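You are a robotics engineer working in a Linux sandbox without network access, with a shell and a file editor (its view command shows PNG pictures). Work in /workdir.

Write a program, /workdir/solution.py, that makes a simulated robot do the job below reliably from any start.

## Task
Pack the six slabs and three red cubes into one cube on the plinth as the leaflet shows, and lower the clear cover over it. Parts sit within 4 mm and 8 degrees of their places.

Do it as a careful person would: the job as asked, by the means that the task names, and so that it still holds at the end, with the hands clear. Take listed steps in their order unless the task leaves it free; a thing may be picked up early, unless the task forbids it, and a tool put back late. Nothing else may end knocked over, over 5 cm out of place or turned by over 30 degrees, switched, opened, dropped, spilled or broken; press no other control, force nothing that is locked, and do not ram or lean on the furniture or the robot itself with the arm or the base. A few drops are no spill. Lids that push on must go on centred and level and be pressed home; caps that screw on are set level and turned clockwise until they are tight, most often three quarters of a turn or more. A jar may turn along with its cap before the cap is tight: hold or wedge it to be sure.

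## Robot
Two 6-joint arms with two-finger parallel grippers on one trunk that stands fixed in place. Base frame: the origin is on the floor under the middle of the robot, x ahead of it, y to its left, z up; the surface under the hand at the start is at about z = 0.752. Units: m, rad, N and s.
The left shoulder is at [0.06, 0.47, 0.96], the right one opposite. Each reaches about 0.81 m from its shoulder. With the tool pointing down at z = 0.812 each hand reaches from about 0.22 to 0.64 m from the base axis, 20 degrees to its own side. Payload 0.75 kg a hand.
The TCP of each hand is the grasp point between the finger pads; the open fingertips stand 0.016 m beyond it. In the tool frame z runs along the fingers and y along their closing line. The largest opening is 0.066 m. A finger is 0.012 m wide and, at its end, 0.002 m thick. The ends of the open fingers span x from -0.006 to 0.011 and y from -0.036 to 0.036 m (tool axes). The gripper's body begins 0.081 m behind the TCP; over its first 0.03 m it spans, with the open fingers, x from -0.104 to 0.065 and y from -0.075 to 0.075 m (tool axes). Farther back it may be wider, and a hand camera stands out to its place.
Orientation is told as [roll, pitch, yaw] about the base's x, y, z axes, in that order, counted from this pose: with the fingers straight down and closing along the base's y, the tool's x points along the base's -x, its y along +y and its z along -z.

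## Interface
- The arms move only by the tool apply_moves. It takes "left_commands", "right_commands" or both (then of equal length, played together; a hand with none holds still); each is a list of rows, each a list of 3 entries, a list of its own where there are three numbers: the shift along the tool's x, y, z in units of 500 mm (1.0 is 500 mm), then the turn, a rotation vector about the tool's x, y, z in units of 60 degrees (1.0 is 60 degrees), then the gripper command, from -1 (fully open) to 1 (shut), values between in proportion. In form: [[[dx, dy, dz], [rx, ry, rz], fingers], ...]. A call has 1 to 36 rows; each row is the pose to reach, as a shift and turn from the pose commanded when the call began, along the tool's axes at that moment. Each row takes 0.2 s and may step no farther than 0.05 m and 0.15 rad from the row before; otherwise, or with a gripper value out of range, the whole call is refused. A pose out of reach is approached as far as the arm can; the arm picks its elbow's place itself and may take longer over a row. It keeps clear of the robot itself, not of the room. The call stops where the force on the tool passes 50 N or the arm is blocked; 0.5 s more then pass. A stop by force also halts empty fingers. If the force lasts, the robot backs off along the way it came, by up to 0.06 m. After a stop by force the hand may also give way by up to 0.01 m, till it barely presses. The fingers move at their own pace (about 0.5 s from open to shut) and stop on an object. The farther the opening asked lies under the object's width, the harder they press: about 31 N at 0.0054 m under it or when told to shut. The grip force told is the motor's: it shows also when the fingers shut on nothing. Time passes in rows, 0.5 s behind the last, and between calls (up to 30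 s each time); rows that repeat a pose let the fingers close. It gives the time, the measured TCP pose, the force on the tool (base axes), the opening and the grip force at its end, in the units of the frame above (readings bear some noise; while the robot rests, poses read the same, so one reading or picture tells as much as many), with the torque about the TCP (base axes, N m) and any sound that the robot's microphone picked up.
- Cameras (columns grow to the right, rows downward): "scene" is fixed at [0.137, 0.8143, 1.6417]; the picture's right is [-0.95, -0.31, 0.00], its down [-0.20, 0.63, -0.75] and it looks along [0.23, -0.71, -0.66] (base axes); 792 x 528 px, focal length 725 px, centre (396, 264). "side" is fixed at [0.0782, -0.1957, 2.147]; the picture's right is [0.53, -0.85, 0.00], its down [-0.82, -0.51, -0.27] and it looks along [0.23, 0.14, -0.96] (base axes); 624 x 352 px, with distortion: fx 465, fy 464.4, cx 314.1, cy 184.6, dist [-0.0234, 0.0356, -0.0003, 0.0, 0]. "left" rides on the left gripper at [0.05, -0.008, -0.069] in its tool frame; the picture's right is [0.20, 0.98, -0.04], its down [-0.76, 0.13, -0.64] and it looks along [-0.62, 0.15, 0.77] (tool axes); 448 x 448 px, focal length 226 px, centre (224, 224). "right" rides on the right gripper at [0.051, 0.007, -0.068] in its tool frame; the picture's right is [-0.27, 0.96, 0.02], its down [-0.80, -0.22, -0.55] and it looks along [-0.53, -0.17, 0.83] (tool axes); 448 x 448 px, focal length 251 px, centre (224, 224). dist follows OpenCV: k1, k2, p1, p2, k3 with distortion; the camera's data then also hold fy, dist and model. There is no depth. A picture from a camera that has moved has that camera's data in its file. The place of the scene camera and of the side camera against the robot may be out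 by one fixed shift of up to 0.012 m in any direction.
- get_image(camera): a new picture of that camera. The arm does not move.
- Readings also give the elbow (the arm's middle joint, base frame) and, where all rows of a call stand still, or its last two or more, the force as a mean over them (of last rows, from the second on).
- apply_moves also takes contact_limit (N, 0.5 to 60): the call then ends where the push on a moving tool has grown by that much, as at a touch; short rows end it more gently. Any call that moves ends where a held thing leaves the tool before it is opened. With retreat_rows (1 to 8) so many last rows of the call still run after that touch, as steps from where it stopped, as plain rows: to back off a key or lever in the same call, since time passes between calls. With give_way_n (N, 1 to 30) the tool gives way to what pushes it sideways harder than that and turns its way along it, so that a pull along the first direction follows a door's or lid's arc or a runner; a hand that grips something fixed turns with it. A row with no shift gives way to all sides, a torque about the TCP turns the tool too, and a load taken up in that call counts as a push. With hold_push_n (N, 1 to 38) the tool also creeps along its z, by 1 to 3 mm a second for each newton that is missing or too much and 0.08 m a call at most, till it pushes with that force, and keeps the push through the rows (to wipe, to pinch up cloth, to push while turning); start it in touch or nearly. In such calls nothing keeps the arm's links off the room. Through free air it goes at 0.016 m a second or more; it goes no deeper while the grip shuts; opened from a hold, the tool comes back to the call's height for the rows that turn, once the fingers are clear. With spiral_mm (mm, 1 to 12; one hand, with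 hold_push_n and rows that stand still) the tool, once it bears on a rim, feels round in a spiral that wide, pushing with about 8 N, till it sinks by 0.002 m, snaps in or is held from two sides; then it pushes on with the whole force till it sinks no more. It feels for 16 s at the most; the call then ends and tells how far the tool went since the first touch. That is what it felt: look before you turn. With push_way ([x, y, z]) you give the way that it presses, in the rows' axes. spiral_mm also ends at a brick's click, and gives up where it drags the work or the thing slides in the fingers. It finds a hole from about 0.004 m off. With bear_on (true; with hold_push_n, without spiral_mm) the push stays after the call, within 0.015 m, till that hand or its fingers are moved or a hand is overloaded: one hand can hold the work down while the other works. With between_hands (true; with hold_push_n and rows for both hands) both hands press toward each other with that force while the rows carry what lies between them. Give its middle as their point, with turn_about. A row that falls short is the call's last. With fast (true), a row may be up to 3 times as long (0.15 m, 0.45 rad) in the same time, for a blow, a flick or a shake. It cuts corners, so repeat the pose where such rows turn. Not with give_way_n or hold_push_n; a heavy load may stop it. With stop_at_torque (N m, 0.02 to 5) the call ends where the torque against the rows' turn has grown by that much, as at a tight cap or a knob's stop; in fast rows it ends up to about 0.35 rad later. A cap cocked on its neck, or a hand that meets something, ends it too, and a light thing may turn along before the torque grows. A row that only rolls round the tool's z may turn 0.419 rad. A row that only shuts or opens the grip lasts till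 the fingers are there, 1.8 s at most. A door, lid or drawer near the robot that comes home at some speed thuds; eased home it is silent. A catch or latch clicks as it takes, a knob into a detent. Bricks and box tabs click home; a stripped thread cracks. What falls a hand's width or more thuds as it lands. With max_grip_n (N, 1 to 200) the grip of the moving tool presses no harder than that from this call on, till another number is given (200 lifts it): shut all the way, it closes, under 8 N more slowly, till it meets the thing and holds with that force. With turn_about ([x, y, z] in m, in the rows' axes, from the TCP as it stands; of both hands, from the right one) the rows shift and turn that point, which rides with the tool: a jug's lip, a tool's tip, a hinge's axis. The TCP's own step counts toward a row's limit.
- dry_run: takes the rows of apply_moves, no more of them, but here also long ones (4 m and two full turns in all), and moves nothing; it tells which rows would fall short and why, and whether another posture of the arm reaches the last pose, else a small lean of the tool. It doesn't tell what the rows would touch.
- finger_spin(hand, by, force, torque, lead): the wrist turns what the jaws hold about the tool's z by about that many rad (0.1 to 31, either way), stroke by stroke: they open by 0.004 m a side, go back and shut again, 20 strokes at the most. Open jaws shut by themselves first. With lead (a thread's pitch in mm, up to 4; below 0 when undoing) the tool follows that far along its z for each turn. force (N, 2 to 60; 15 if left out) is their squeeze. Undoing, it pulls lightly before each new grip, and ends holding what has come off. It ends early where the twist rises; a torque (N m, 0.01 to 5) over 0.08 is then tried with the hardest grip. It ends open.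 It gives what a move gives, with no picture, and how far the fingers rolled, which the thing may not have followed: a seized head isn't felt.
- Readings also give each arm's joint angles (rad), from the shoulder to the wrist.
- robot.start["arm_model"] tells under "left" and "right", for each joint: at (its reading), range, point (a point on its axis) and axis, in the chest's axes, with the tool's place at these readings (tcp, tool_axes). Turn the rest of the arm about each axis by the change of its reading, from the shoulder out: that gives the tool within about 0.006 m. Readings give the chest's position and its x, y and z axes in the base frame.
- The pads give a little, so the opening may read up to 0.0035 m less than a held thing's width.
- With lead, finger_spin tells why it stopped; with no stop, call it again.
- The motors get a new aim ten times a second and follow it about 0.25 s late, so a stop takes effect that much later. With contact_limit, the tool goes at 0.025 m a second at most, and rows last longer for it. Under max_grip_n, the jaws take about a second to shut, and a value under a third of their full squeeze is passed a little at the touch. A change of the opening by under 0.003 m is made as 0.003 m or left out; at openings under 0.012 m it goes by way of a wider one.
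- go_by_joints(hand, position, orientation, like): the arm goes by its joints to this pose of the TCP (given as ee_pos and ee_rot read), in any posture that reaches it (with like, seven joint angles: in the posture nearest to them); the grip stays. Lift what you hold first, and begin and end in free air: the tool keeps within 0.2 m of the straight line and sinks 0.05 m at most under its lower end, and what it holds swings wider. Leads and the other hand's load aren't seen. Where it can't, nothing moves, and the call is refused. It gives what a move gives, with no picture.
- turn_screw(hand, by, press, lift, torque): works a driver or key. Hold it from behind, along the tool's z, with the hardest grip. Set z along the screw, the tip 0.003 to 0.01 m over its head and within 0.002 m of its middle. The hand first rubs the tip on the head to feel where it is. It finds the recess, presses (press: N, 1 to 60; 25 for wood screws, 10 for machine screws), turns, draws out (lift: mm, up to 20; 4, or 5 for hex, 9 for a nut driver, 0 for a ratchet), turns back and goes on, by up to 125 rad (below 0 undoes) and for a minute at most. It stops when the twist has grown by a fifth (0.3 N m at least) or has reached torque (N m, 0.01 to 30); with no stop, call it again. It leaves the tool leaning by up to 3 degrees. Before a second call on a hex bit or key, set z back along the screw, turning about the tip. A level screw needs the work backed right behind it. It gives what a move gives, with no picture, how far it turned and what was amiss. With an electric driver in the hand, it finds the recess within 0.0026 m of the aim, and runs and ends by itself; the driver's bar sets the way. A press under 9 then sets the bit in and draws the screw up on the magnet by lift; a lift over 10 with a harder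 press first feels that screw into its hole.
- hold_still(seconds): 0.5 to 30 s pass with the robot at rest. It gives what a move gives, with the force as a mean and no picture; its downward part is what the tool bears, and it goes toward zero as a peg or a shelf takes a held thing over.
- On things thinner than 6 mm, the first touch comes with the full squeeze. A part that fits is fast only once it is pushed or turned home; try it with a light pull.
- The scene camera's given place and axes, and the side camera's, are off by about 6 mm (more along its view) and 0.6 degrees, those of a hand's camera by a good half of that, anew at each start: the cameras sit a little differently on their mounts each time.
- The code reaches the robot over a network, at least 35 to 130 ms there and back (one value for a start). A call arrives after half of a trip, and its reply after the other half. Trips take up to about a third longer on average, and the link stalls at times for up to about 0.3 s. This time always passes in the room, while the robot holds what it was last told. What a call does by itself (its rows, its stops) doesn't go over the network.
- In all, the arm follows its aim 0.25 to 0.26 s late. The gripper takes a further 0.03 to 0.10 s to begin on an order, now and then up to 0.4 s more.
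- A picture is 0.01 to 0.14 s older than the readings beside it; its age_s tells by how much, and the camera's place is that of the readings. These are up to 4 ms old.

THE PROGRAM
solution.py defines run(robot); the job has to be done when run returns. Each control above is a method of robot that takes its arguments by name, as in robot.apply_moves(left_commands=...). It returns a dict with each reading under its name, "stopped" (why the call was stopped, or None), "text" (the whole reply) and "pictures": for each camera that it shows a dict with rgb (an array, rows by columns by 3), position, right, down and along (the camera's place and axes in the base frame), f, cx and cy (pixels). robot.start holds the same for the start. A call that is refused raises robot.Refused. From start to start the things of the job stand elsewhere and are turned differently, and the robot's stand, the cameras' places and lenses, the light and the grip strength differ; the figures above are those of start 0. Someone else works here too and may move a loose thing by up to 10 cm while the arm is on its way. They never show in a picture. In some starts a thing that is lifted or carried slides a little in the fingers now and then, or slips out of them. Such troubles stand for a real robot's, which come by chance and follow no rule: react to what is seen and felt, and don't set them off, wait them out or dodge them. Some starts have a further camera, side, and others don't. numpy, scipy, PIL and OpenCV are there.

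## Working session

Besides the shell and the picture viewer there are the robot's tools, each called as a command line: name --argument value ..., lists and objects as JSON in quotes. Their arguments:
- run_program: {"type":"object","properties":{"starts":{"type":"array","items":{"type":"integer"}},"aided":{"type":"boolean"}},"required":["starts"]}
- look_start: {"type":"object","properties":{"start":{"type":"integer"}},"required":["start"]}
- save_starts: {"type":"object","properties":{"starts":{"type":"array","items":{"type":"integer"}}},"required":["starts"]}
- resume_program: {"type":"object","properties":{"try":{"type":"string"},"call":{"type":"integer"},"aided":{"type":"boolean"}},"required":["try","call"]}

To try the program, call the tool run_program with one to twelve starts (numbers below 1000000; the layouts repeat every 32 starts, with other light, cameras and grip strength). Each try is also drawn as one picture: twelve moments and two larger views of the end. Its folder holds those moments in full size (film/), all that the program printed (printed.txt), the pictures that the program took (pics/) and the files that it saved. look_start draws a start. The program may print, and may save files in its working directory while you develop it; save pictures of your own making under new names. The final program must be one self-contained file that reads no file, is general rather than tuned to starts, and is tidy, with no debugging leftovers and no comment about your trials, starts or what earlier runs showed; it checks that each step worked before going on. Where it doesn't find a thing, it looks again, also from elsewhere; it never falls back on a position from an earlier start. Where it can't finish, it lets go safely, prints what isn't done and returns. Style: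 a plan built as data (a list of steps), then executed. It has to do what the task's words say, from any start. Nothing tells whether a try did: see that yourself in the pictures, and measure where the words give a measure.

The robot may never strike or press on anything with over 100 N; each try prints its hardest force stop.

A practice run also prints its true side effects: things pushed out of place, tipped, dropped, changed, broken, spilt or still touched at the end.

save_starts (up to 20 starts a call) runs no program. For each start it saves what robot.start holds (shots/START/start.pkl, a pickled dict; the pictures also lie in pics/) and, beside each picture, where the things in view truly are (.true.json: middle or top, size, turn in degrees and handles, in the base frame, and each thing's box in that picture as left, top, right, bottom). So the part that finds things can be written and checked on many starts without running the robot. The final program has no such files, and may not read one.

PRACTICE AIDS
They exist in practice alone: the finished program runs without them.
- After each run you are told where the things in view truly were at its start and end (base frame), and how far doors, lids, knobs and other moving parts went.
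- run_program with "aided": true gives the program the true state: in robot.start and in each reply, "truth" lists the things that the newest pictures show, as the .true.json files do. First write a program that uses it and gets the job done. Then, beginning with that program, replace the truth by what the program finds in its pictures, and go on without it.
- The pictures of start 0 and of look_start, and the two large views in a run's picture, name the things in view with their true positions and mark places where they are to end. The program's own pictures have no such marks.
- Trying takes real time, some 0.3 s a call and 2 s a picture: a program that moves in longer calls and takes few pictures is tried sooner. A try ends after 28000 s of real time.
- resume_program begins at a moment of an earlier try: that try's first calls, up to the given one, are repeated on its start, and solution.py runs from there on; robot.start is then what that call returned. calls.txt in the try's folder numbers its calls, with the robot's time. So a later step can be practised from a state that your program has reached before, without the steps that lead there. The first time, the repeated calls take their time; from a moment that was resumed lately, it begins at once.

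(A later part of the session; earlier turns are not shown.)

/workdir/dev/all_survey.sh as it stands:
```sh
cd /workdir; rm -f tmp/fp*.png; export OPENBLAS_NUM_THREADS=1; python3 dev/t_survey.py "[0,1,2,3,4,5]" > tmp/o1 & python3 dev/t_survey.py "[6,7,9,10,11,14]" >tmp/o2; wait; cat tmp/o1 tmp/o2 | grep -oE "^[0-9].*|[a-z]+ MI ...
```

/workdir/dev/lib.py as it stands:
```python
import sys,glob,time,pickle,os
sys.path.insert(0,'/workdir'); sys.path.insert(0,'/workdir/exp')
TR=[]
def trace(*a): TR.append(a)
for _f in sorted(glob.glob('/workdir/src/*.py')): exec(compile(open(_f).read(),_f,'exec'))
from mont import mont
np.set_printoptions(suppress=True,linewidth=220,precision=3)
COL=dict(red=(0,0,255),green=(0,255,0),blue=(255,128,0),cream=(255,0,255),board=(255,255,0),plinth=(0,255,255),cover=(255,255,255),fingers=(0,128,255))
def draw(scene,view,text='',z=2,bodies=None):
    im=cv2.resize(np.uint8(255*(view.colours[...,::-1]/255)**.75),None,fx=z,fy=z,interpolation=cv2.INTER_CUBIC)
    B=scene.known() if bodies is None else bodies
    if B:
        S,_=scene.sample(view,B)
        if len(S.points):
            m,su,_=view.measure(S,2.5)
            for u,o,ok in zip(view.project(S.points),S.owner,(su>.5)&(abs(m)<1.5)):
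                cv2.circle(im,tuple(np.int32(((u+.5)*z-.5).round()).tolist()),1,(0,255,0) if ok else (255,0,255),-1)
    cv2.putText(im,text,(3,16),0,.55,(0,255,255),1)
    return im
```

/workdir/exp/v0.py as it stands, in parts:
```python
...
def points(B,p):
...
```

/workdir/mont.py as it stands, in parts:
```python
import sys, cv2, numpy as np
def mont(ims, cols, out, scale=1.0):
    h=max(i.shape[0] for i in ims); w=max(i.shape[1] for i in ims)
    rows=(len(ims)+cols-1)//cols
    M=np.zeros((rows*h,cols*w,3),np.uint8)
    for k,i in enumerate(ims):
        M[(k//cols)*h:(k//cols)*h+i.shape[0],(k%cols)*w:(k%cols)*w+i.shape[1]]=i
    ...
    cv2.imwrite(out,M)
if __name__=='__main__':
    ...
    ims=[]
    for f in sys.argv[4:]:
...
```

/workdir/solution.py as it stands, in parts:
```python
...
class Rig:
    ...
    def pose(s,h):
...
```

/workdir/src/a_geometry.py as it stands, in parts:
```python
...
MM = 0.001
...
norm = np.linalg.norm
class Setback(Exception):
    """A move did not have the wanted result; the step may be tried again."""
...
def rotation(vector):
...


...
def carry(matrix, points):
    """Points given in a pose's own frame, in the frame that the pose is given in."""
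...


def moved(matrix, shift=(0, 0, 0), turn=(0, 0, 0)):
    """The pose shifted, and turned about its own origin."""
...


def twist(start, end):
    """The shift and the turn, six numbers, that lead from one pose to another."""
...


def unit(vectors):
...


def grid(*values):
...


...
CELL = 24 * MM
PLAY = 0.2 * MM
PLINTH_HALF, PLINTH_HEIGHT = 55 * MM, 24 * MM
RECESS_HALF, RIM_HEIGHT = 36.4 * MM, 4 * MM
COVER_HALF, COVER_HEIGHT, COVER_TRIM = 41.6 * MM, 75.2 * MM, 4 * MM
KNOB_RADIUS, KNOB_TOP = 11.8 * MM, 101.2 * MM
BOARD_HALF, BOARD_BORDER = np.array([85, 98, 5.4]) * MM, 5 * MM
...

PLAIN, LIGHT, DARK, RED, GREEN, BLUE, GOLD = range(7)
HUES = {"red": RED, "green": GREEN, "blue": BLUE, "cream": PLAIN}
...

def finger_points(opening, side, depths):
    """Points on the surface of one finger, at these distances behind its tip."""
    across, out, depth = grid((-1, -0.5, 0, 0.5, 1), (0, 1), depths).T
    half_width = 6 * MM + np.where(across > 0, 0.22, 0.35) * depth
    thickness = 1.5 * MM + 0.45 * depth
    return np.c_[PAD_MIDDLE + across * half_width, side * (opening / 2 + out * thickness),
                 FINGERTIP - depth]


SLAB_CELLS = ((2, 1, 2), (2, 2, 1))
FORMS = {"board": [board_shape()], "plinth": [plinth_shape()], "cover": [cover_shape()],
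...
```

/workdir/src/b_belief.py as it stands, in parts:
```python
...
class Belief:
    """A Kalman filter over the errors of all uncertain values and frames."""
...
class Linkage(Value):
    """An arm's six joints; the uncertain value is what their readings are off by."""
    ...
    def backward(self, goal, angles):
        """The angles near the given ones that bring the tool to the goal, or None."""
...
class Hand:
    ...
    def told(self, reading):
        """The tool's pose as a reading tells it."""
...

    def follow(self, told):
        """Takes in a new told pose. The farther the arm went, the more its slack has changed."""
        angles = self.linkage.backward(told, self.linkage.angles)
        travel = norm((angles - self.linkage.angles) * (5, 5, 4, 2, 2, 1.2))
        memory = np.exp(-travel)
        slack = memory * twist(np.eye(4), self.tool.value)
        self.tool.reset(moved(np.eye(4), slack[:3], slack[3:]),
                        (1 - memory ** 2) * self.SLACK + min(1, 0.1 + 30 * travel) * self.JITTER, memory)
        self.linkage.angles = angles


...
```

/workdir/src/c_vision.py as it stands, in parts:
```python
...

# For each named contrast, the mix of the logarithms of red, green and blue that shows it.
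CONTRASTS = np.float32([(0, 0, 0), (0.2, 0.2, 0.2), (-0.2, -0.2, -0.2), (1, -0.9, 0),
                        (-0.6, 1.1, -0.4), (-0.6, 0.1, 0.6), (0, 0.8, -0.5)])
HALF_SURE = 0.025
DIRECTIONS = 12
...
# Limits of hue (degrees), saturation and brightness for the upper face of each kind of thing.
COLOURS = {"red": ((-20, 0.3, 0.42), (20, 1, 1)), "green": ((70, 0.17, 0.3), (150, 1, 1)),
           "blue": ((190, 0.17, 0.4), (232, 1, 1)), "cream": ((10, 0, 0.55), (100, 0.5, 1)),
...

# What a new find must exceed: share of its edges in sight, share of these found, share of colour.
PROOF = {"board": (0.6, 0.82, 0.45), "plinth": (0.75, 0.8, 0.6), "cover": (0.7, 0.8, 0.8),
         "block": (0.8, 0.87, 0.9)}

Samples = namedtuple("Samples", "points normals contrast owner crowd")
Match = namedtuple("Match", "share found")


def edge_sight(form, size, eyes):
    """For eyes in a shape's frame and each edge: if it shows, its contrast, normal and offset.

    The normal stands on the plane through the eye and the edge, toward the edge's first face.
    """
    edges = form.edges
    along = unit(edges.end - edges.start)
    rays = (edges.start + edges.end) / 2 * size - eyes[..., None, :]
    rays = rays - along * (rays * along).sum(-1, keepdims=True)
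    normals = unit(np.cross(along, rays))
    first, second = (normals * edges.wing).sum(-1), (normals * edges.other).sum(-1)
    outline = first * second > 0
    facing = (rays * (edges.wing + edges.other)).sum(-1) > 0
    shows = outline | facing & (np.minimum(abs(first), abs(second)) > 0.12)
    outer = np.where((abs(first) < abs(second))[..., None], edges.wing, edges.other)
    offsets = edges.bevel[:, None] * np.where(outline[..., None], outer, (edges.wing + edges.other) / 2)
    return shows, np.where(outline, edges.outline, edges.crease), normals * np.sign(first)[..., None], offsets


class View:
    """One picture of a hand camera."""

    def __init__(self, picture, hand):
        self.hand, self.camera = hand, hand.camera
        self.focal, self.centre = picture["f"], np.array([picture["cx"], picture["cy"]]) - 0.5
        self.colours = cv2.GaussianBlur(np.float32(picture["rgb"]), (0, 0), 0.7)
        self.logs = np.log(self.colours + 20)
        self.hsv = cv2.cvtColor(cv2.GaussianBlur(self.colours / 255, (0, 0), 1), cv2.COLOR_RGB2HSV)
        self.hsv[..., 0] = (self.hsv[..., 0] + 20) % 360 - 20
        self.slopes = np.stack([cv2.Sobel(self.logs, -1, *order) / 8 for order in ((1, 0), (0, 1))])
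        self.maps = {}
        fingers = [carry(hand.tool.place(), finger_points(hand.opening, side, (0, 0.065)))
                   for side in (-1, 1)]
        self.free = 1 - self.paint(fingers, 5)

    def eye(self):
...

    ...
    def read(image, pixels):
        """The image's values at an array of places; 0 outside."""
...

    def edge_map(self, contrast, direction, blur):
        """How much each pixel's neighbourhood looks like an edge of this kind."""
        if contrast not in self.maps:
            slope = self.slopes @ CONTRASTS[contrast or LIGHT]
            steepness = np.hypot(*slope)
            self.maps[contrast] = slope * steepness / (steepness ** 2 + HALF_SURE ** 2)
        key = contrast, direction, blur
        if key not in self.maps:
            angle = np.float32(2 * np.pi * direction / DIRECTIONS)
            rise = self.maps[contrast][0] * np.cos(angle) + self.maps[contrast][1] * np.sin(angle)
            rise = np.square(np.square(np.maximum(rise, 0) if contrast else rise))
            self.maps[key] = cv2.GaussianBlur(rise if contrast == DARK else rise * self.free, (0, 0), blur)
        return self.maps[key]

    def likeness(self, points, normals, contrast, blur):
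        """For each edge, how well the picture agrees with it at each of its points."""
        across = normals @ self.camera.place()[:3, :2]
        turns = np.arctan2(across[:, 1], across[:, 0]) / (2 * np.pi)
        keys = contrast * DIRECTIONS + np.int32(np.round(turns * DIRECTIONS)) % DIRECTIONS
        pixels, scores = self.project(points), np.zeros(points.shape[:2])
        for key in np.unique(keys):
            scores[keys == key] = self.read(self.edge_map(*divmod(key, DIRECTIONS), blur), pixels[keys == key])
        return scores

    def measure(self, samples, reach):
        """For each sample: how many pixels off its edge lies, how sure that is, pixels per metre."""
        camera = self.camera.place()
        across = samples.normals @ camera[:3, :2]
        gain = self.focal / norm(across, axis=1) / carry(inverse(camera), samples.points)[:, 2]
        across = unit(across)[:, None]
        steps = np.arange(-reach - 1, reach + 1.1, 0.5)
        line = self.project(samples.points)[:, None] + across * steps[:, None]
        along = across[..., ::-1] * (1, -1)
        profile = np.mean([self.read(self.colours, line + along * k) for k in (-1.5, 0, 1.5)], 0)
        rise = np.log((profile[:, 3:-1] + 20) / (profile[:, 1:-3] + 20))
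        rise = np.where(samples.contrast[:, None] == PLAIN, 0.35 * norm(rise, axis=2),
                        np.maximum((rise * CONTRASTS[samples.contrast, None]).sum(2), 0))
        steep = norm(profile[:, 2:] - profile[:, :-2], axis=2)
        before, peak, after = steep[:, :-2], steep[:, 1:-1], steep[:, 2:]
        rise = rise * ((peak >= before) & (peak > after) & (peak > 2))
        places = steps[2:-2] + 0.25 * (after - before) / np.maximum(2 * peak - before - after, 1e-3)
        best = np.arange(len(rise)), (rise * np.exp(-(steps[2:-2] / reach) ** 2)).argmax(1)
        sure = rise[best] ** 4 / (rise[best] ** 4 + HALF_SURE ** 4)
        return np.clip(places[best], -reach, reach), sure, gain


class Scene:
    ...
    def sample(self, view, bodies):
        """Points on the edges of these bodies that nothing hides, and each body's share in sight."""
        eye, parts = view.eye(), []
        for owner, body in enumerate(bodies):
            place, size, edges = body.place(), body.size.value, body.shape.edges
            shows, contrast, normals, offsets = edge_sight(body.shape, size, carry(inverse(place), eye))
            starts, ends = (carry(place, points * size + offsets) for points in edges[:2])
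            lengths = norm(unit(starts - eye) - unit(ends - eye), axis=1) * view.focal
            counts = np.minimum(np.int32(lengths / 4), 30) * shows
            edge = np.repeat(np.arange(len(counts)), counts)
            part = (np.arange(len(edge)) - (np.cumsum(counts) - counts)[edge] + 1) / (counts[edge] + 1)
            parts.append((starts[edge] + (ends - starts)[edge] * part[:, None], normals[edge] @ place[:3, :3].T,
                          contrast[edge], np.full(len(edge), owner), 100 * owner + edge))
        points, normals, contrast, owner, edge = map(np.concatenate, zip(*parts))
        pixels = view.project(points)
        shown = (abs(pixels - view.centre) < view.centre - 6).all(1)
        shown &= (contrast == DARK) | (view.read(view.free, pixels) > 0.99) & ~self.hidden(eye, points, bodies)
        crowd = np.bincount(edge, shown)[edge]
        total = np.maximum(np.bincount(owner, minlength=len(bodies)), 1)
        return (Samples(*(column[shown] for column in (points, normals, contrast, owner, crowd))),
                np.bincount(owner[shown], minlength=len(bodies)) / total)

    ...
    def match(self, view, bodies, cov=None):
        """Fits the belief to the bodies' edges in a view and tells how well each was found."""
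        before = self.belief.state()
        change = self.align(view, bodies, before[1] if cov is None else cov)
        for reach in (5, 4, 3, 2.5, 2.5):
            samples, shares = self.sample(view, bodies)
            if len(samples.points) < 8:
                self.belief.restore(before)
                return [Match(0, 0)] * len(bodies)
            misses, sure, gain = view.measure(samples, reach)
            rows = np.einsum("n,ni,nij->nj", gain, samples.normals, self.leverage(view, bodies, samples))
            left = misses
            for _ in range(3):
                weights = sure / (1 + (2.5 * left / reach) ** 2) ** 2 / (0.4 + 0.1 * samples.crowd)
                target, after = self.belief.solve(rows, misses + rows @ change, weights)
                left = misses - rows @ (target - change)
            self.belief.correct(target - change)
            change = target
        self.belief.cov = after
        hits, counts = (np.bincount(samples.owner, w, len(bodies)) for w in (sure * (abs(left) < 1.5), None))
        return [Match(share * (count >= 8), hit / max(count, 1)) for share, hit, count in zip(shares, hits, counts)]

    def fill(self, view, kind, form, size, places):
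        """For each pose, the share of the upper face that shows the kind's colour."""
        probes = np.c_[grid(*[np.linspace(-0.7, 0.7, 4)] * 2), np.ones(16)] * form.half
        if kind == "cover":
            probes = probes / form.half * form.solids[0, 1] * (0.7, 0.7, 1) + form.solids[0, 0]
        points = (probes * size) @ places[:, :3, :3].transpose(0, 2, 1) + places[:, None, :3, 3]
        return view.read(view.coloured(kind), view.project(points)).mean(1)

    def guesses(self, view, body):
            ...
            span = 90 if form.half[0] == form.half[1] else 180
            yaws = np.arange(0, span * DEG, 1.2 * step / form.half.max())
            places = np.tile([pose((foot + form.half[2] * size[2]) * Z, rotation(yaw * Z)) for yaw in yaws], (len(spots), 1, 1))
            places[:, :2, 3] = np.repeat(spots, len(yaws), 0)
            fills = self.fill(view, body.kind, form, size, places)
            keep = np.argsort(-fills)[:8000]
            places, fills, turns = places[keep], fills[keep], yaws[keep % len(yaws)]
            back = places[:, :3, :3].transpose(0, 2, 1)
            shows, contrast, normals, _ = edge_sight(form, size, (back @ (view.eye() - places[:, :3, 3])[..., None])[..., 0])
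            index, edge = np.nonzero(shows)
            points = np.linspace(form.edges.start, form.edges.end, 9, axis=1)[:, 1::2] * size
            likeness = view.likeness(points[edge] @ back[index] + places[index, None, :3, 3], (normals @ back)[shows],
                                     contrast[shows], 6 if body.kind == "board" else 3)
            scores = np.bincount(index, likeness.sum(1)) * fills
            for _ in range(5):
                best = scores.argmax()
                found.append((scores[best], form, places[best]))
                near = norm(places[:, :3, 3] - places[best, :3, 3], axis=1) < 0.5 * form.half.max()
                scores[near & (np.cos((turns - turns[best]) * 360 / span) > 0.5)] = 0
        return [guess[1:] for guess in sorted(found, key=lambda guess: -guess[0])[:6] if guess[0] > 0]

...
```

View /workdir/tmp/a.png

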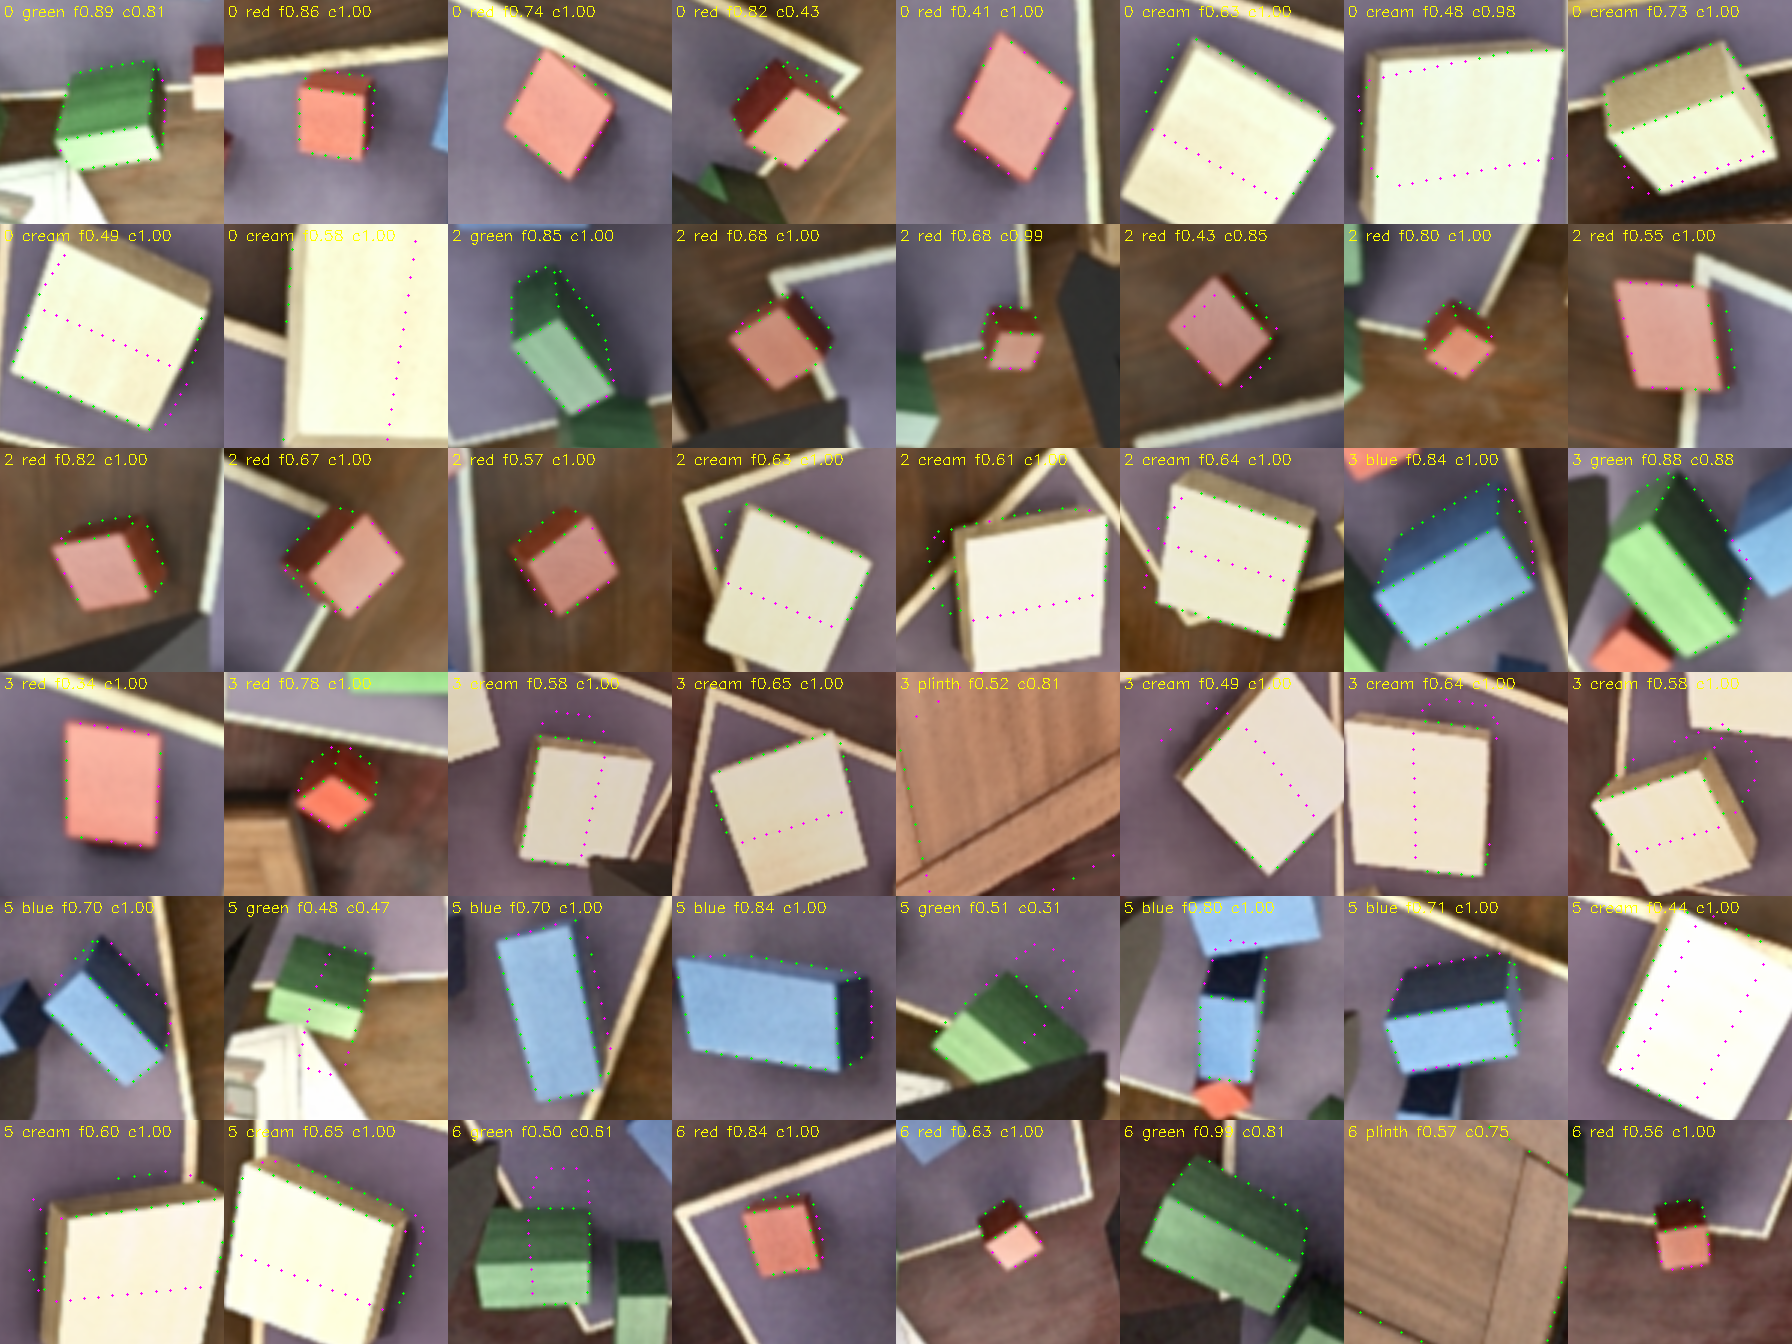

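```bash
cd /workdir && python3 - <<'E'
s=open('src/a_geometry.py').read()
i=s.index('PLAIN, LIGHT, DARK'); j=s.index('def finger_points')
s=s[:i]+'''LIGHT, DARK, RED, GREEN, BLUE, GOLD = CONTRAST_BITS = 1 << np.arange(6)
HUES = {"red": RED, "green": GREEN, "blue": BLUE, "cream": GOLD}

# An edge joins two faces, which leave it along "wing" and "other". "contrast" holds the ways in
# which its first face may stand out. A faint edge counts only while its second face, which is
# "depth" wide, is seen broadly enough to part it from the next edge.
Edge = namedtuple("Edge", "start end wing other contrast bevel depth", defaults=(0, 1e3))
Shape = namedtuple("Shape", "edges solids half")


def shape(edges, solids, half):
    return Shape(Edge(*map(np.array, zip(*edges))), np.reshape(solids, (-1, 2, 3)), np.array(half))


def sides(half):
    """For each side of a rectangle: its outward direction and its two ends."""
    for out, along in ((X, Y), (Y, X), (-X, Y), (-Y, X)):
        yield out, (out - along) * half, (out + along) * half


def block_shape(colour, cells):
    half = np.array(cells) * CELL / 2 - PLAY * (X + Y)
    bright, up, bevel = HUES[colour] | LIGHT, half * Z, 0.5 * MM
    edges = []
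    for out, a, b in sides(half):
        edges.append(Edge(a + up, b + up, -out, -Z, bright, bevel))
        edges.append(Edge(a - up, b - up, -out, Z, bright | DARK, bevel, 2 * half[2]))
    for corner in grid((-1, 1), (-1, 1), (0,)):
        edges.append(Edge(corner * half - up, corner * half + up, -corner * X, -corner * Y,
                          bright | DARK, bevel))
    return shape(edges, [(np.zeros(3), half)], half)


def plinth_shape():
    half = np.array([PLINTH_HALF, PLINTH_HALF, PLINTH_HEIGHT / 2])
    top, floor, bevel = half * Z, (half[2] - RIM_HEIGHT) * Z, 0.7 * MM
    edges, solids = [], [(-RIM_HEIGHT / 2 * Z, half - RIM_HEIGHT / 2 * Z)]
    for (out, a, b), (_, c, d) in zip(sides(PLINTH_HALF), sides(RECESS_HALF)):
        edges.append(Edge(a + top, b + top, -out, -Z, LIGHT, bevel))
        edges.append(Edge(c + top, d + top, out, -Z, LIGHT, bevel))
        solids.append(((a + top + d + floor) / 2, np.abs(a + top - d - floor) / 2))
    return shape(edges, solids, half)


def board_shape():
    top, edges = BOARD_HALF * Z, []
    for (out, a, b), (_, c, d) in zip(sides(BOARD_HALF), sides(BOARD_HALF - BOARD_BORDER)):
        edges.append(Edge(a + top, b + top, -out, -Z, LIGHT, 0.7 * MM))
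        edges.append(Edge(c + top, d + top, out, out, LIGHT))
    return shape(edges, [(np.zeros(3), BOARD_HALF)], BOARD_HALF)


def cover_shape():
    """The gold trim round the top; only the knob hides anything."""
    half = np.array([COVER_HALF, COVER_HALF, COVER_HEIGHT / 2])
    top, edges = half * Z, []
    for (out, a, b), (_, c, d) in zip(sides(COVER_HALF), sides(COVER_HALF - COVER_TRIM)):
        edges.append(Edge(a + top, b + top, -out, -Z, GOLD | LIGHT))
        edges.append(Edge(c + top, d + top, out, out, GOLD | LIGHT))
    knob = np.array([KNOB_RADIUS, KNOB_RADIUS, (KNOB_TOP - COVER_HEIGHT) / 2])
    return shape(edges, [(top + knob * Z, knob)], half)


def finger_shape(opening):
    """The straight edges near the fingertips, in the tool's frame."""
    ends = np.array([(-0.9, 0, 16), (-14.8, 3.75, -24), (0, 0, 15.1), (8, 0, 15.1),
                     (8.8, 1, 16), (14.4, 13.5, -12)]) * MM
    edges = []
    for side in (-1, 1):
        a, b, c, d, e, f = ends * (1, side, 1) + (side * opening / 2 - 0.5 * MM) * Y
        edges += [Edge(a, b, X, X, DARK), Edge(c, d, -Z, -Z, DARK), Edge(e, f, -X, -X, DARK)]
    return shape(edges, [], np.zeros(3))


'''+s[j:]
i=s.index('SLAB_CELLS ='); j=s.index('KIT =')
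s=s[:i]+'''STANDING, LYING = (2, 1, 2), (2, 2, 1)
FORMS = {"board": [board_shape()], "plinth": [plinth_shape()], "cover": [cover_shape()],
         "red": [block_shape("red", (1, 1, 1))],
         "green": [block_shape("green", STANDING), block_shape("green", LYING)],
         "blue": [block_shape("blue", STANDING), block_shape("blue", LYING)],
         "cream": [block_shape("cream", LYING), block_shape("cream", STANDING)]}
'''+s[j:]
open('src/a_geometry.py','w').write(s)

s=open('src/c_vision.py').read()
i=s.index('# For each named contrast'); j=s.index('HALF_SURE')
s=s[:i]+'''# For each contrast bit, the mix of the logarithms of red, green and blue that shows it.
MIXES = np.float32([(0.2, 0.2, 0.2), (-0.2, -0.2, -0.2), (1, -0.9, 0), (-0.6, 1.1, -0.4),
                    (-0.6, 0.1, 0.6), (0, 0.7, -0.6)])
'''+s[j:]
i=s.index('def edge_sight'); j=s.index('class View')
s=s[:i]+'''def edge_sight(form, size, eyes):
    """For eyes in a shape's frame and each edge: if it shows, its normal, its shift by the bevel.

    The normal stands on the plane through the eye and the edge, toward the edge's first face.
    """
    edges = form.edges
    along = unit(edges.end - edges.start)
    rays = (edges.start + edges.end) / 2 * size - eyes[..., None, :]
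    normals = unit(np.cross(along, rays))
    first, second = (normals * edges.wing).sum(-1), (normals * edges.other).sum(-1)
    outline = first * second > 0
    crease = ((rays * (edges.wing + edges.other)).sum(-1) > 0) & (along[:, 2] == 0)
    shows = (outline | crease) & (abs(second) * edges.depth > 0.018 * norm(rays, axis=-1))
    outer = np.where((abs(first) < abs(second))[..., None], edges.wing, edges.other)
    offsets = np.where(outline[..., None], outer, (edges.wing + edges.other) / 2)
    return shows, normals * np.sign(first)[..., None], offsets * edges.bevel[:, None]


'''+s[j:]
i=s.index('    def edge_map'); j=s.index('    def likeness')
s=s[:i]+'''    def edge_map(self, contrast, direction, blur):
        """How much each pixel's neighbourhood looks like an edge of this kind."""
        if (contrast, direction) not in self.maps:
            angle = np.float32(2 * np.pi * direction / DIRECTIONS)
            rise = np.max([slope[0] * np.cos(angle) + slope[1] * np.sin(angle)
                           for slope, bit in zip(self.slopes, CONTRAST_BITS) if contrast & bit], 0)
            rise = np.square(np.square(np.maximum(rise, 0)))
            self.maps[contrast, direction] = rise if contrast == DARK else rise * self.free
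        if (contrast, direction, blur) not in self.maps:
            self.maps[contrast, direction, blur] = cv2.GaussianBlur(self.maps[contrast, direction], (0, 0), blur)
        return self.maps[contrast, direction, blur]

'''+s[j:]
s=s.replace('''        self.slopes = np.stack([cv2.Sobel(self.logs, -1, *order) / 8 for order in ((1, 0), (0, 1))])
''','''        slopes = np.array([[cv2.Sobel(self.logs @ mix, -1, *order) / 8 for order in ((1, 0), (0, 1))]
                           for mix in MIXES])
        steepness = norm(slopes, axis=1, keepdims=True)
        self.slopes = slopes * steepness / (steepness ** 2 + HALF_SURE ** 2)
''')
i=s.index('        rise = np.where(samples.contrast'); j=s.index('        steep = ')
s=s[:i]+'''        rise = np.maximum(rise @ MIXES.T * (samples.contrast[:, None, None] & CONTRAST_BITS > 0), 0).max(2)
'''+s[j:]
s=s.replace("shows, contrast, normals, offsets =","shows, normals, offsets =").replace("contrast[edge], np.full","edges.contrast[edge], np.full")
s=s.replace("shows, contrast, normals, _ =","shows, normals, _ =").replace("contrast[shows], 6","form.edges.contrast[edge], 6")
s=s.replace('"red": ((-20, 0.3, 0.42), (20, 1, 1)), "green": ((70, 0.17, 0.3), (150, 1, 1))','"red": ((-20, 0.27, 0.42), (20, 1, 1)), "green": ((70, 0.13, 0.3), (160, 1, 1))')
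s=s.replace('"block": (0.8, 0.87, 0.9)','"block": (0.8, 0.87, 0.8)')
open('src/c_vision.py','w').write(s)
E
bash dev/all_survey.sh; cp tmp/a.png tmp/b.png; OPENBLAS_NUM_THREADS=1 python3 dev/t_rej.py "[0,2,3,5,6,7,9,14]"; python3 mont.py tmp/a.png 1 1 tmp/a.png; ls tmp/fp*
```

```text
0 t 10 6 7 8 8 8 8 8 9 12 12 12 12 12 12 12 12 k 1.028 true 1.023 boa -3 -3 -2 y0 t0  boa -4 -2 -2 y-0 t0  red MISSING
1 t 12 6 8 8 8 9 9 10 10 12 12 12 13 13 13 13 13 k 0.973 true 0.966 boa -5 7 4 y0 t0  boa -8 5 3 y-0 t0 
2 t 10 8 8 8 8 9 9 10 10 13 13 13 13 13 13 13 13 k 0.993 true 0.980 boa 3 -1 -2 y-0 t0  boa 3 1 -3 y0 t0 
3 t 11 4 6 8 8 8 8 10 10 13 13 13 13 13 13 13 13 k 1.048 true 1.046 boa -3 -0 -3 y0 t0  boa -3 -2 -2 y-0 t0 
4 t 9 6 8 9 9 9 9 11 11 12 13 13 13 13 13 13 13 k 0.981 true 0.971 boa 0 1 -0 y0 t0  boa 2 -0 0 y-0 t0 
5 t 10 4 7 8 8 9 9 9 9 13 13 13 13 13 13 13 13 k 0.950 true 0.947 boa 4 -0 3 y0 t0  boa 4 -1 3 y-0 t0 
6 t 11 7 8 9 9 9 9 10 11 12 12 12 12 12 12 12 12 k 1.042 true 1.032 boa 2 9 -1 y1 t0  boa 4 7 0 y0 t0  cover MISSING
7 t 15 5 7 9 9 9 9 10 11 12 11!! 11 11 11! 12 12 12 k 1.066 true 1.075 blue MISSING board MISSING board MISSING cover MISSING
9 t 13 3 6 8 8 9 9 9 9 11 11 11 12 12 12 12 12 k 0.969 true 0.961 boa -10 2 -2 y0 t0  board MISSING
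10 t 10 4 6 7 8 8 9 10 10 13 13 13 13 13 13 13 13 k 0.959 true 0.947 boa -2 1 -6 y-0 t0  boa -3 -3 -6 y-1 t0 
11 t 10 6 8 9 9 10 11 11 12 12 12 12 13 13 13 13 13 k 0.967 true 0.966 boa 2 -5 -3 y-0 t0  boa 8 -7 -3 y-0 t0 
14 t 11 8 8 8 8 9 9 10 10 11 12 13 13 13 13 13 13 k 1.047 true 1.046 boa -6 -7 3 y-1 t0  boa -9 -6 3 y-0 t0  93 14
tmp/fp6.png
```

```bash
cd /workdir && python3 - <<'E'
s=open('src/c_vision.py').read()
s=s.replace('"points normals contrast owner crowd")','"points normals contrast owner edge")').replace('Match = namedtuple("Match", "share found")','Match = namedtuple("Match", "share found edges")')
s=s.replace("        crowd = np.bincount(edge, shown)[edge]\n","").replace("(points, normals, contrast, owner, crowd)","(points, normals, contrast, owner, edge)")
s=s.replace("(0.4 + 0.1 * samples.crowd)","(0.4 + 0.1 * np.bincount(samples.edge)[samples.edge])")
s=s.replace("[Match(0, 0)]","[Match(0, 0, 0)]")
i=s.index("        hits, counts = (np.bincount"); j=s.index("    def fill(")
s=s[:i]+'''        hits, matches = sure * (abs(left) < 1.5), []
        for owner, share in enumerate(shares):
            own = samples.owner == owner
            edges = sum(hits[samples.edge == edge].mean() > 0.5 for edge in set(samples.edge[own]))
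            matches.append(Match(share, hits[own].mean(), edges) if own.sum() >= 8 else Match(0, 0, 0))
        return matches

'''+s[j:]
i=s.index("# What a new find"); j=s.index("Samples = namedtuple")
s=s[:i]+'''# What a new find must reach: the share of its edges in sight, the share of those that the picture
# bears out, the number of such edges, and the share of its upper face that has its colour.
PROOF = {"board": (0.5, 0.8, 8, 0.45), "plinth": (0.75, 0.8, 6, 0.6), "cover": (0.7, 0.8, 6, 0.8),
         "block": (0.8, 0.87, 4, 0.8)}

'''+s[j:]
open('src/c_vision.py','w').write(s)
E
cat > src/d_arm.py <<'E'
# -------------------------------------------------------------------------------------- arms

class Arm(Hand):
    """Moves a hand to true poses, allowing for the friction and the sag of its joints."""

    # How far each joint rests from its command after turning backward and forward (rad); for the
    # shoulder, per metre that the wrist stands out.
    LAG = np.array([(2.5, 90, 12, 4, 4, 4), (-2.5, 7, 2, -4, -4, -4)]) * 1e-3

    def __init__(self, robot, belief, side):
        super().__init__(belief, robot.start, side)
        self.robot, self.sign = robot, 1 if side == "left" else -1
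        self.command, self.forward = self.linkage.angles, np.ones(6, int)
        self.lags, self.grip = self.LAG.copy(), -1.0
        self.shoulder, elbow, wrist = self.linkage.points[[1, 2, 4]]
        self.length = norm(elbow - self.shoulder) + norm(wrist - elbow)
        self.wrist = carry(inverse(self.linkage.tcp), wrist)

    def stretch(self, goal):
        """How much of the arm's length a pose takes."""
        return norm(carry(goal, self.wrist) - self.shoulder) / self.length

    def drawn_in(self, goal):
        """The pose, shifted level toward the shoulder if that is needed to reach it."""
        arm = carry(goal, self.wrist) - self.shoulder
        allowed = np.sqrt((0.99 * self.length) ** 2 - arm[2] ** 2)
        return moved(goal, arm * (X + Y) * min(0, allowed / norm(arm[:2]) - 1))

    def solve(self, goal, near=None):
        """The joint readings at which the tool truly has this pose, or None."""
        linkage = self.linkage
        if near is None:
            near = linkage.zero.copy()
            a, b = (carry(tool, self.wrist) - self.shoulder for tool in (linkage.tcp, goal))
            near[0] += (np.arctan2(b[1], b[0]) - np.arctan2(a[1], a[0])) * linkage.axes[0, 2]
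            rest = inverse(linkage.forward(near)[0]) @ goal
            roll = np.arctan2(rest[1, 0] - rest[0, 1], rest[0, 0] + rest[1, 1])
            near[5] = (near[5] + roll * (linkage.axes[5] @ linkage.tcp[:3, 2]) + np.pi) % (2 * np.pi) - np.pi
        angles = linkage.backward(goal @ inverse(self.tool.value), near + linkage.value)
        return None if angles is None else angles - linkage.value

    def reaches(self, goal):
        angles = self.solve(goal) if self.stretch(goal) < 0.98 else None
        return angles is not None and all(abs(angles - self.linkage.limits.mean(1)) < np.ptp(self.linkage.limits, axis=1) / 2 - 0.2)

    def take(self, reading):
        self.opening = reading[self.side + "_grip_width"]
        self.follow(self.told(reading), np.array(reading[self.side + "_joint angles"])[Linkage.JOINTS])
        return reading["stopped"]

    def go_by_joints(self, told):
        """Goes to a pose as the readings tell it. After this the command is known exactly."""
        rolls = Rotation.from_matrix(told[:3, :3] @ FINGERS_DOWN).as_euler("xyz")
        self.take(self.robot.go_by_joints(hand=self.side, position=told[:3, 3].tolist(), orientation=rolls.tolist()))
        self.command = self.linkage.backward(told, self.linkage.angles)

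    def loads(self, angles):
        arm = carry(self.linkage.forward(angles)[0], self.wrist) - self.shoulder
        return np.array([1, norm(arm[:2]), 1, 1, 1, 1])

    def send(self, commands, **options):
        """Plays joint commands, one to a row."""
        for first in range(0, len(commands), 36):
            part, back = commands[first:first + 36], inverse(self.linkage.forward(self.command)[0])
            steps = [twist(np.eye(4), back @ self.linkage.forward(angles)[0]) for angles in part]
            rows = [[(step[:3] / 0.5).tolist(), (step[3:] / (60 * DEG)).tolist(), self.grip] for step in steps]
            stopped = self.take(self.robot.apply_moves(**{self.side + "_commands": rows}, **options))
            self.command = part[-1]
            if stopped:
                trace("stopped", stopped)
                self.go_by_joints(self.linkage.forward(self.linkage.angles - self.lags.mean(0) * self.loads(self.linkage.angles))[0])
                raise Setback(f"the {self.side} arm was stopped: {stopped}")

    def run(self, path, free=True):
        """Leads the joints along a path. Where one turns back, its friction is taken up first."""
        commands, last = [self.command], self.linkage.angles
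        turned_at = last
        for angles in path:
            forward = np.where(abs(angles - last) > 3e-4, angles > last, self.forward)
            turned_at = np.where(forward == self.forward, turned_at, last)
            lags = self.lags[forward, range(6)] * self.loads(angles)
            for aim in [last - lags] * any(forward[1:3] != self.forward[1:3]) + [angles - lags]:
                step = twist(*(self.linkage.forward(end)[0] for end in (commands[-1], aim)))
                rows = int(max(norm(step[:3]) / 0.045, norm(step[3:]) / 0.14)) + 1
                commands += list(np.linspace(commands[-1], aim, rows + 1)[1:])
            self.forward, last = forward, angles
        self.send(commands[1:])
        trace("run", self, last, turned_at)
        if free:
            index = self.forward, range(6)
            seen = (self.linkage.angles - self.command) / self.loads(last)
            self.lags[index] += 0.3 * (abs(last - turned_at) > 0.01) * np.clip(seen - self.lags[index], -0.01, 0.01)

    def line(self, goal, start, step):
        """Joint angles along the straight way from a posture to a pose."""
        end = self.solve(goal)
        if end is None:
            raise Setback(f"the {self.side} arm does not reach there")
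        a, b = (self.linkage.forward(angles)[0] for angles in (start, end))
        turn = max(norm(twist(a, b)[3:]), abs(end[5] - start[5]) - abs(end[0] - start[0]))
        path = []
        for share in np.linspace(0, 1, int(max(norm(b[:3, 3] - a[:3, 3]) / step, turn / 0.12)) + 2)[1:]:
            near = start + share * (end - start)
            between = pose(a[:3, 3] + share * (b - a)[:3, 3], self.linkage.forward(near)[0][:3, :3])
            angles = self.linkage.backward(between, near) if self.stretch(between) < 0.99 else None
            path.append(near if angles is None else angles)
        return path

    def move(self, *goals, step=25 * MM, free=True):
        path = [self.linkage.angles]
        for goal in goals:
            path += self.line(self.drawn_in(goal), path[-1], step)
        self.run(path[1:], free)

    def set_opening(self, opening, **options):
        self.grip = float(np.clip(1 - 2 * opening / WIDEST, -1, 1))
        self.send([self.command] * 2, **options)


E
python3 - <<'E'
s=open('/workdir/src/b_belief.py').read()
s=s.replace("def follow(self, told):","def follow(self, told, near=None):").replace("self.linkage.backward(told, self.linkage.angles)","self.linkage.backward(told, self.linkage.angles if near is None else near)")
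open('/workdir/src/b_belief.py','w').write(s)
E
cat > dev/x_ctrl.py <<'E'
import pickle
LOG=[]
def trace(*a):
    if a[0]=='run':
        m=a[1]; LOG.append(dict(tag=TAG,side=m.side,target=a[2],run=a[2]-a[3],q=m.linkage.angles,cmd=m.command,fw=m.forward,load=m.loads(a[2])[1],err=twist(m.linkage.forward(a[2])[0],m.linkage.forward(m.linkage.angles)[0])))
    else: print(a)
def run(robot):
    global TAG
    be=Belief(); arm=Arm(robot,be,'left'); other=Arm(robot,be,'right'); rng=np.random.default_rng(1)
    other.go_by_joints(pose((.33,-.45,1.02),FINGERS_DOWN)); arm.go_by_joints(pose((.33,.45,1.02),FINGERS_DOWN))
    try:
        for i in range(36):
            base=pose((.33+rng.normal()*.012,rng.normal()*.012,.86),rotation(Z*rng.uniform(-2.5,.5))@FINGERS_DOWN)
            TAG='far'; arm.move(moved(base,.03*Z),base)
            for k,(dz,s) in enumerate(((.015,2.5),(.02,.8),(0,3),(.007,.6),(0,1))):
                base=moved(base,np.r_[rng.normal(size=2)*s*MM,-dz],rng.normal(size=3)*(.6*DEG if k==0 else .2*DEG)); TAG=f'{i%3} s{k}'
                if i%3==0: arm.move(base,step=.006); TAG+=' again'; arm.move(base)
                elif i%3==1:
                    path=arm.line(base,arm.linkage.angles,.006); path+= [path[-1]]
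                    path[-2]=path[-2]-np.array([2,2,0,6,6,8])*1e-3*np.where(np.abs(path[-1]-arm.linkage.angles)<np.array([2,0,0,6,6,8])*1e-3,1,0)
                    arm.run(path)
                else:
                    arm.move(base,step=.006); q=arm.solve(base); TAG+=' dither'
                    amp=np.array([4,0,0,12,12,12])*1e-3; c=np.where(amp>0,q-arm.lags.mean(0),arm.command)
                    arm.send([c+amp*f for f in (1,-.85,.7,-.55,.4,-.25,0)]); trace('run',arm,q,q)
        print(arm.lags*1e3)
    finally: pickle.dump(LOG,open('log.pkl','wb'))
E
cat src/*.py dev/x_ctrl.py > solution.py; bash dev/all_survey.sh; ls runs/005_start0; cat runs/005_start0/*.txt | head -5 | cut -c1-300
```

```text
0 t 15 5 6 6 6 7 7 7 8 10 10 10 10 10 10 10 10 k 1.028 true 1.023 board MISSING board MISSING red MISSING
1 t 14 6 7 7 7 8 8 9 9 11 11 11 11 11 11 11 11 k 0.975 true 0.966 board MISSING board MISSING
2 t 15 7 7 7 7 8 8 8 8 9 9 9 10 11 11 11 11 k 0.993 true 0.980 board MISSING board MISSING
3 t 16 4 6 7 7 7 7 9 9 10 11 11 11 11 11 11 11 k 1.049 true 1.046 board MISSING board MISSING
4 t 13 5 7 8 8 8 8 10 10 11 11 11 11 11 11 11 11 k 0.981 true 0.971 board MISSING board MISSING
5 t 16 3 6 7 7 8 8 8 8 9 9 9 10 10 10 10 10 k 0.950 true 0.947 board MISSING board MISSING cream MISSING
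6 t 16 6 7 7 7 8 8 9 9 10 10 10 10 10 10 10 10 k 1.043 true 1.032 board MISSING board MISSING cover MISSING
7 t 16 5 7 8 8 8 8 9 9 10 10 10 10 10 10 10 10 k 1.076 true 1.075 board MISSING board MISSING cover MISSING
9 t 15 3 5 7 7 8 8 8 8 10 10 10 11 11 11 11 11 k 0.969 true 0.961 board MISSING board MISSING
10 t 14 3 5 6 7 7 8 9 9 10 11 11 11 11 11 11 11 k 0.957 true 0.947 board MISSING board MISSING
11 t 14 5 7 8 8 9 10 10 10 10 10 10 11 11 11 11 11 k 0.968 true 0.966 board MISSING board MISSING
14 t 15 6 6 7 7 8 8 9 9 10 10 11 11 11 11 11 11 k 1.052 true 1.046 board MISSING board MISSING calls.txt
film
film.png
log.pkl
pics
printed.txt
solution.py
1 1.7 s go_by_joints
2 3.5 s go_by_joints
3 3.7 s get_image
4 5.9 s apply_moves
5 7.0 s apply_moves
```

run_program --starts '[0,1,2]'

```text
start 0: the program ran to its end; ended at 541 s after 338 calls; force stops 0; side effects: none; picture: runs/006_start0/film.png
truly, at the start (base frame, m): cube puzzle plinth middle [0.483, -0.007, 0.764], turned -95.0 degrees; cream slab middle [0.491, -0.121, 0.773], turned -77.0 degrees; red cube middle [0.435, 0.195, 0.775], turned 65.0 degrees; red cube middle [0.431, 0.13, 0.775], turned -50.0 degrees; green slab middle [0.608, 0.157, 0.787], turned -92.0 degrees; blue slab middle [0.505, 0.229, 0.787], turned 69.0 degrees; cream slab middle [0.424, -0.233, 0.775], turned 77.0 degrees; green slab middle [0.591, 0.075, 0.787], turned 173.0 degrees; blue slab middle [0.434, 0.257, 0.787], turned 52.0 degrees; red cube middle [0.607, 0.213, 0.775], turned 166.0 degrees; clear cover middle [0.519, -0.256, 0.815], turned 85.0 degrees; yellow square middle [0.471, 0.678, 0.757], turned -52.0 degrees; purple small triangle middle [0.475, 0.753, 0.757], turned -12.0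 degrees; purple parts board middle [0.485, -0.215, 0.758], turned -92.0 degrees; teal small triangle middle [0.471, 0.603, 0.766], turned -82.0 degrees; blue large triangle middle [0.58, 0.761, 0.757], turned -89.0 degrees
truly, at the end (base frame, m): cube puzzle plinth middle [0.483, -0.007, 0.764], turned -95.0 degrees; cream slab middle [0.491, -0.121, 0.773], turned -77.0 degrees; red cube middle [0.435, 0.195, 0.775], turned 65.0 degrees; red cube middle [0.431, 0.13, 0.775], turned -50.0 degrees; green slab middle [0.608, 0.157, 0.787], turned -92.0 degrees; blue slab middle [0.505, 0.229, 0.787], turned 69.0 degrees; cream slab middle [0.424, -0.233, 0.775], turned 77.0 degrees; green slab middle [0.591, 0.075, 0.787], turned 173.0 degrees; blue slab middle [0.434, 0.257, 0.787], turned 52.0 degrees; red cube middle [0.607, 0.213, 0.775], turned 166.0 degrees; clear cover middle [0.519, -0.256, 0.815], turned 85.0 degrees; purple parts board middle [0.515, 0.165, 0.758], turned -101.0 degrees; purple parts board middle [0.485, -0.215, 0.758], turned -92.0 degrees; cherry puzzle frame middle [0.555, -0.409, 0.789], turned -8.0 degrees; code card middle [0.485, -0.568, 0.753], turned -84.0 degrees; upper cherry bar middle [0.554, -0.413, 0.777], turned 37.0 degrees
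[[ 1.21204056 95.61603834 14.777407    3.94097276  4.17184374  1.35917515]
 [-3.40293005  7.01598171 -0.78200244 -0.94572749 -4.36004697 -3.99802687]]

start 1: the program ran to its end; ended at 512 s after 338 calls; force stops 0; side effects: none; picture: runs/006_start1/film.png
truly, at the start (base frame, m): cube puzzle plinth middle [0.482, -0.02, 0.761], turned 168.0 degrees; cream slab middle [0.437, -0.171, 0.772], turned -108.0 degrees; red cube middle [0.417, 0.141, 0.772], turned 27.0 degrees; red cube middle [0.392, 0.18, 0.761], turned -53.0 degrees; green slab middle [0.448, 0.209, 0.784], turned -40.0 degrees; blue slab middle [0.581, 0.243, 0.784], turned -143.0 degrees; cream slab middle [0.368, -0.283, 0.766], turned 136.0 degrees; green slab middle [0.551, 0.199, 0.784], turned 154.0 degrees; blue slab middle [0.502, 0.175, 0.784], turned -95.0 degrees; red cube middle [0.487, 0.105, 0.772], turned -83.0 degrees; clear cover middle [0.505, -0.207, 0.809], turned -109.0 degrees; purple parts board middle [0.487, -0.207, 0.755], turned -112.0 degrees; cherry puzzle frame middle [0.511, -0.398, 0.784], turned -9.0 degrees; upper cherry bar middle [0.511, -0.402, 0.773], turned 36.0 degrees; lower cherry bar middle [0.51, -0.402, 0.773], turned -54.0 degrees; purple parts board middle [0.503, 0.175, 0.755], turned -99.0 degrees
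truly, at the end (base frame, m): cube puzzle plinth middle [0.482, -0.02, 0.761], turned 168.0 degrees; cream slab middle [0.437, -0.171, 0.772], turned -108.0 degrees; red cube middle [0.417, 0.141, 0.772], turned 27.0 degrees; red cube middle [0.392, 0.18, 0.761], turned -53.0 degrees; green slab middle [0.448, 0.209, 0.784], turned -40.0 degrees; blue slab middle [0.581, 0.243, 0.784], turned -143.0 degrees; cream slab middle [0.368, -0.283, 0.766], turned 136.0 degrees; green slab middle [0.551, 0.199, 0.784], turned 154.0 degrees; blue slab middle [0.502, 0.175, 0.784], turned -95.0 degrees; red cube middle [0.487, 0.105, 0.772], turned -83.0 degrees; clear cover middle [0.505, -0.207, 0.809], turned -109.0 degrees; purple parts board middle [0.487, -0.207, 0.755], turned -112.0 degrees; purple parts board middle [0.503, 0.175, 0.755], turned -99.0 degrees; cherry puzzle frame middle [0.511, -0.398, 0.784], turned -9.0 degrees; upper cherry bar middle [0.511, -0.402, 0.773], turned 36.0 degrees; lower cherry bar middle [0.51, -0.402, 0.773], turned -54.0 degrees
[[ 0.930862   89.24587747 21.65503241  3.39358076 -0.86399661  4.51799957]
 [-3.3482787  12.95570951  2.60249129 -1.45533148 -7.67968255 -4.05906366]]

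start 2: the program ran to its end; ended at 524 s after 338 calls; force stops 0; side effects: none; picture: runs/006_start2/film.png
truly, at the start (base frame, m): cube puzzle plinth middle [0.392, 0.046, 0.769], turned -13.0 degrees; cream slab middle [0.398, -0.078, 0.78], turned 71.0 degrees; red cube middle [0.604, 0.28, 0.78], turned -28.0 degrees; red cube middle [0.384, 0.201, 0.769], turned 19.0 degrees; green slab middle [0.532, 0.211, 0.791], turned 10.0 degrees; blue slab middle [0.454, 0.225, 0.791], turned -22.0 degrees; cream slab middle [0.414, -0.226, 0.78], turned -6.0 degrees; green slab middle [0.602, 0.208, 0.791], turned -127.0 degrees; blue slab middle [0.452, 0.293, 0.791], turned 157.0 degrees; red cube middle [0.427, 0.147, 0.78], turned -172.0 degrees; clear cover middle [0.509, -0.189, 0.817], turned -141.0 degrees; purple parts board middle [0.427, -0.146, 0.763], turned -58.0 degrees; purple parts board middle [0.514, 0.221, 0.763], turned -99.0 degrees; ell-shaped cube piece middle [0.472, 0.389, 0.768], turned -72.0 degrees; cherry puzzle frame middle [0.503, -0.35, 0.795], turned -11.0 degrees; upper cherry bar middle [0.502, -0.354, 0.782], turned 34.0 degrees
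truly, at the end (base frame, m): cube puzzle plinth middle [0.392, 0.046, 0.769], turned -13.0 degrees; cream slab middle [0.398, -0.078, 0.78], turned 71.0 degrees; red cube middle [0.604, 0.28, 0.78], turned -28.0 degrees; red cube middle [0.384, 0.201, 0.769], turned 19.0 degrees; green slab middle [0.532, 0.211, 0.791], turned 10.0 degrees; blue slab middle [0.454, 0.225, 0.791], turned -22.0 degrees; cream slab middle [0.414, -0.226, 0.78], turned -6.0 degrees; green slab middle [0.602, 0.208, 0.791], turned -127.0 degrees; blue slab middle [0.452, 0.293, 0.791], turned 157.0 degrees; red cube middle [0.427, 0.147, 0.78], turned -172.0 degrees; clear cover middle [0.509, -0.189, 0.817], turned -141.0 degrees; purple parts board middle [0.427, -0.146, 0.763], turned -58.0 degrees; code card middle [0.424, -0.506, 0.759], turned -87.0 degrees; cherry puzzle frame middle [0.503, -0.35, 0.795], turned -11.0 degrees; upper cherry bar middle [0.502, -0.354, 0.782], turned 34.0 degrees; lower cherry bar middle [0.502, -0.355, 0.782], turned -56.0 degrees
truly, parts that move: timer dial turns from 0 (shut) to 355 (open) degrees: 0 at the start, 0 to 0 on the way, 0 at the end
[[ 2.15963209 91.50231244 10.28459339  3.70772433  5.0772905   5.95124606]
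 [-0.72469752 19.03621111 -6.53764161 -2.73876145 -4.14722123  0.13132379]]
```

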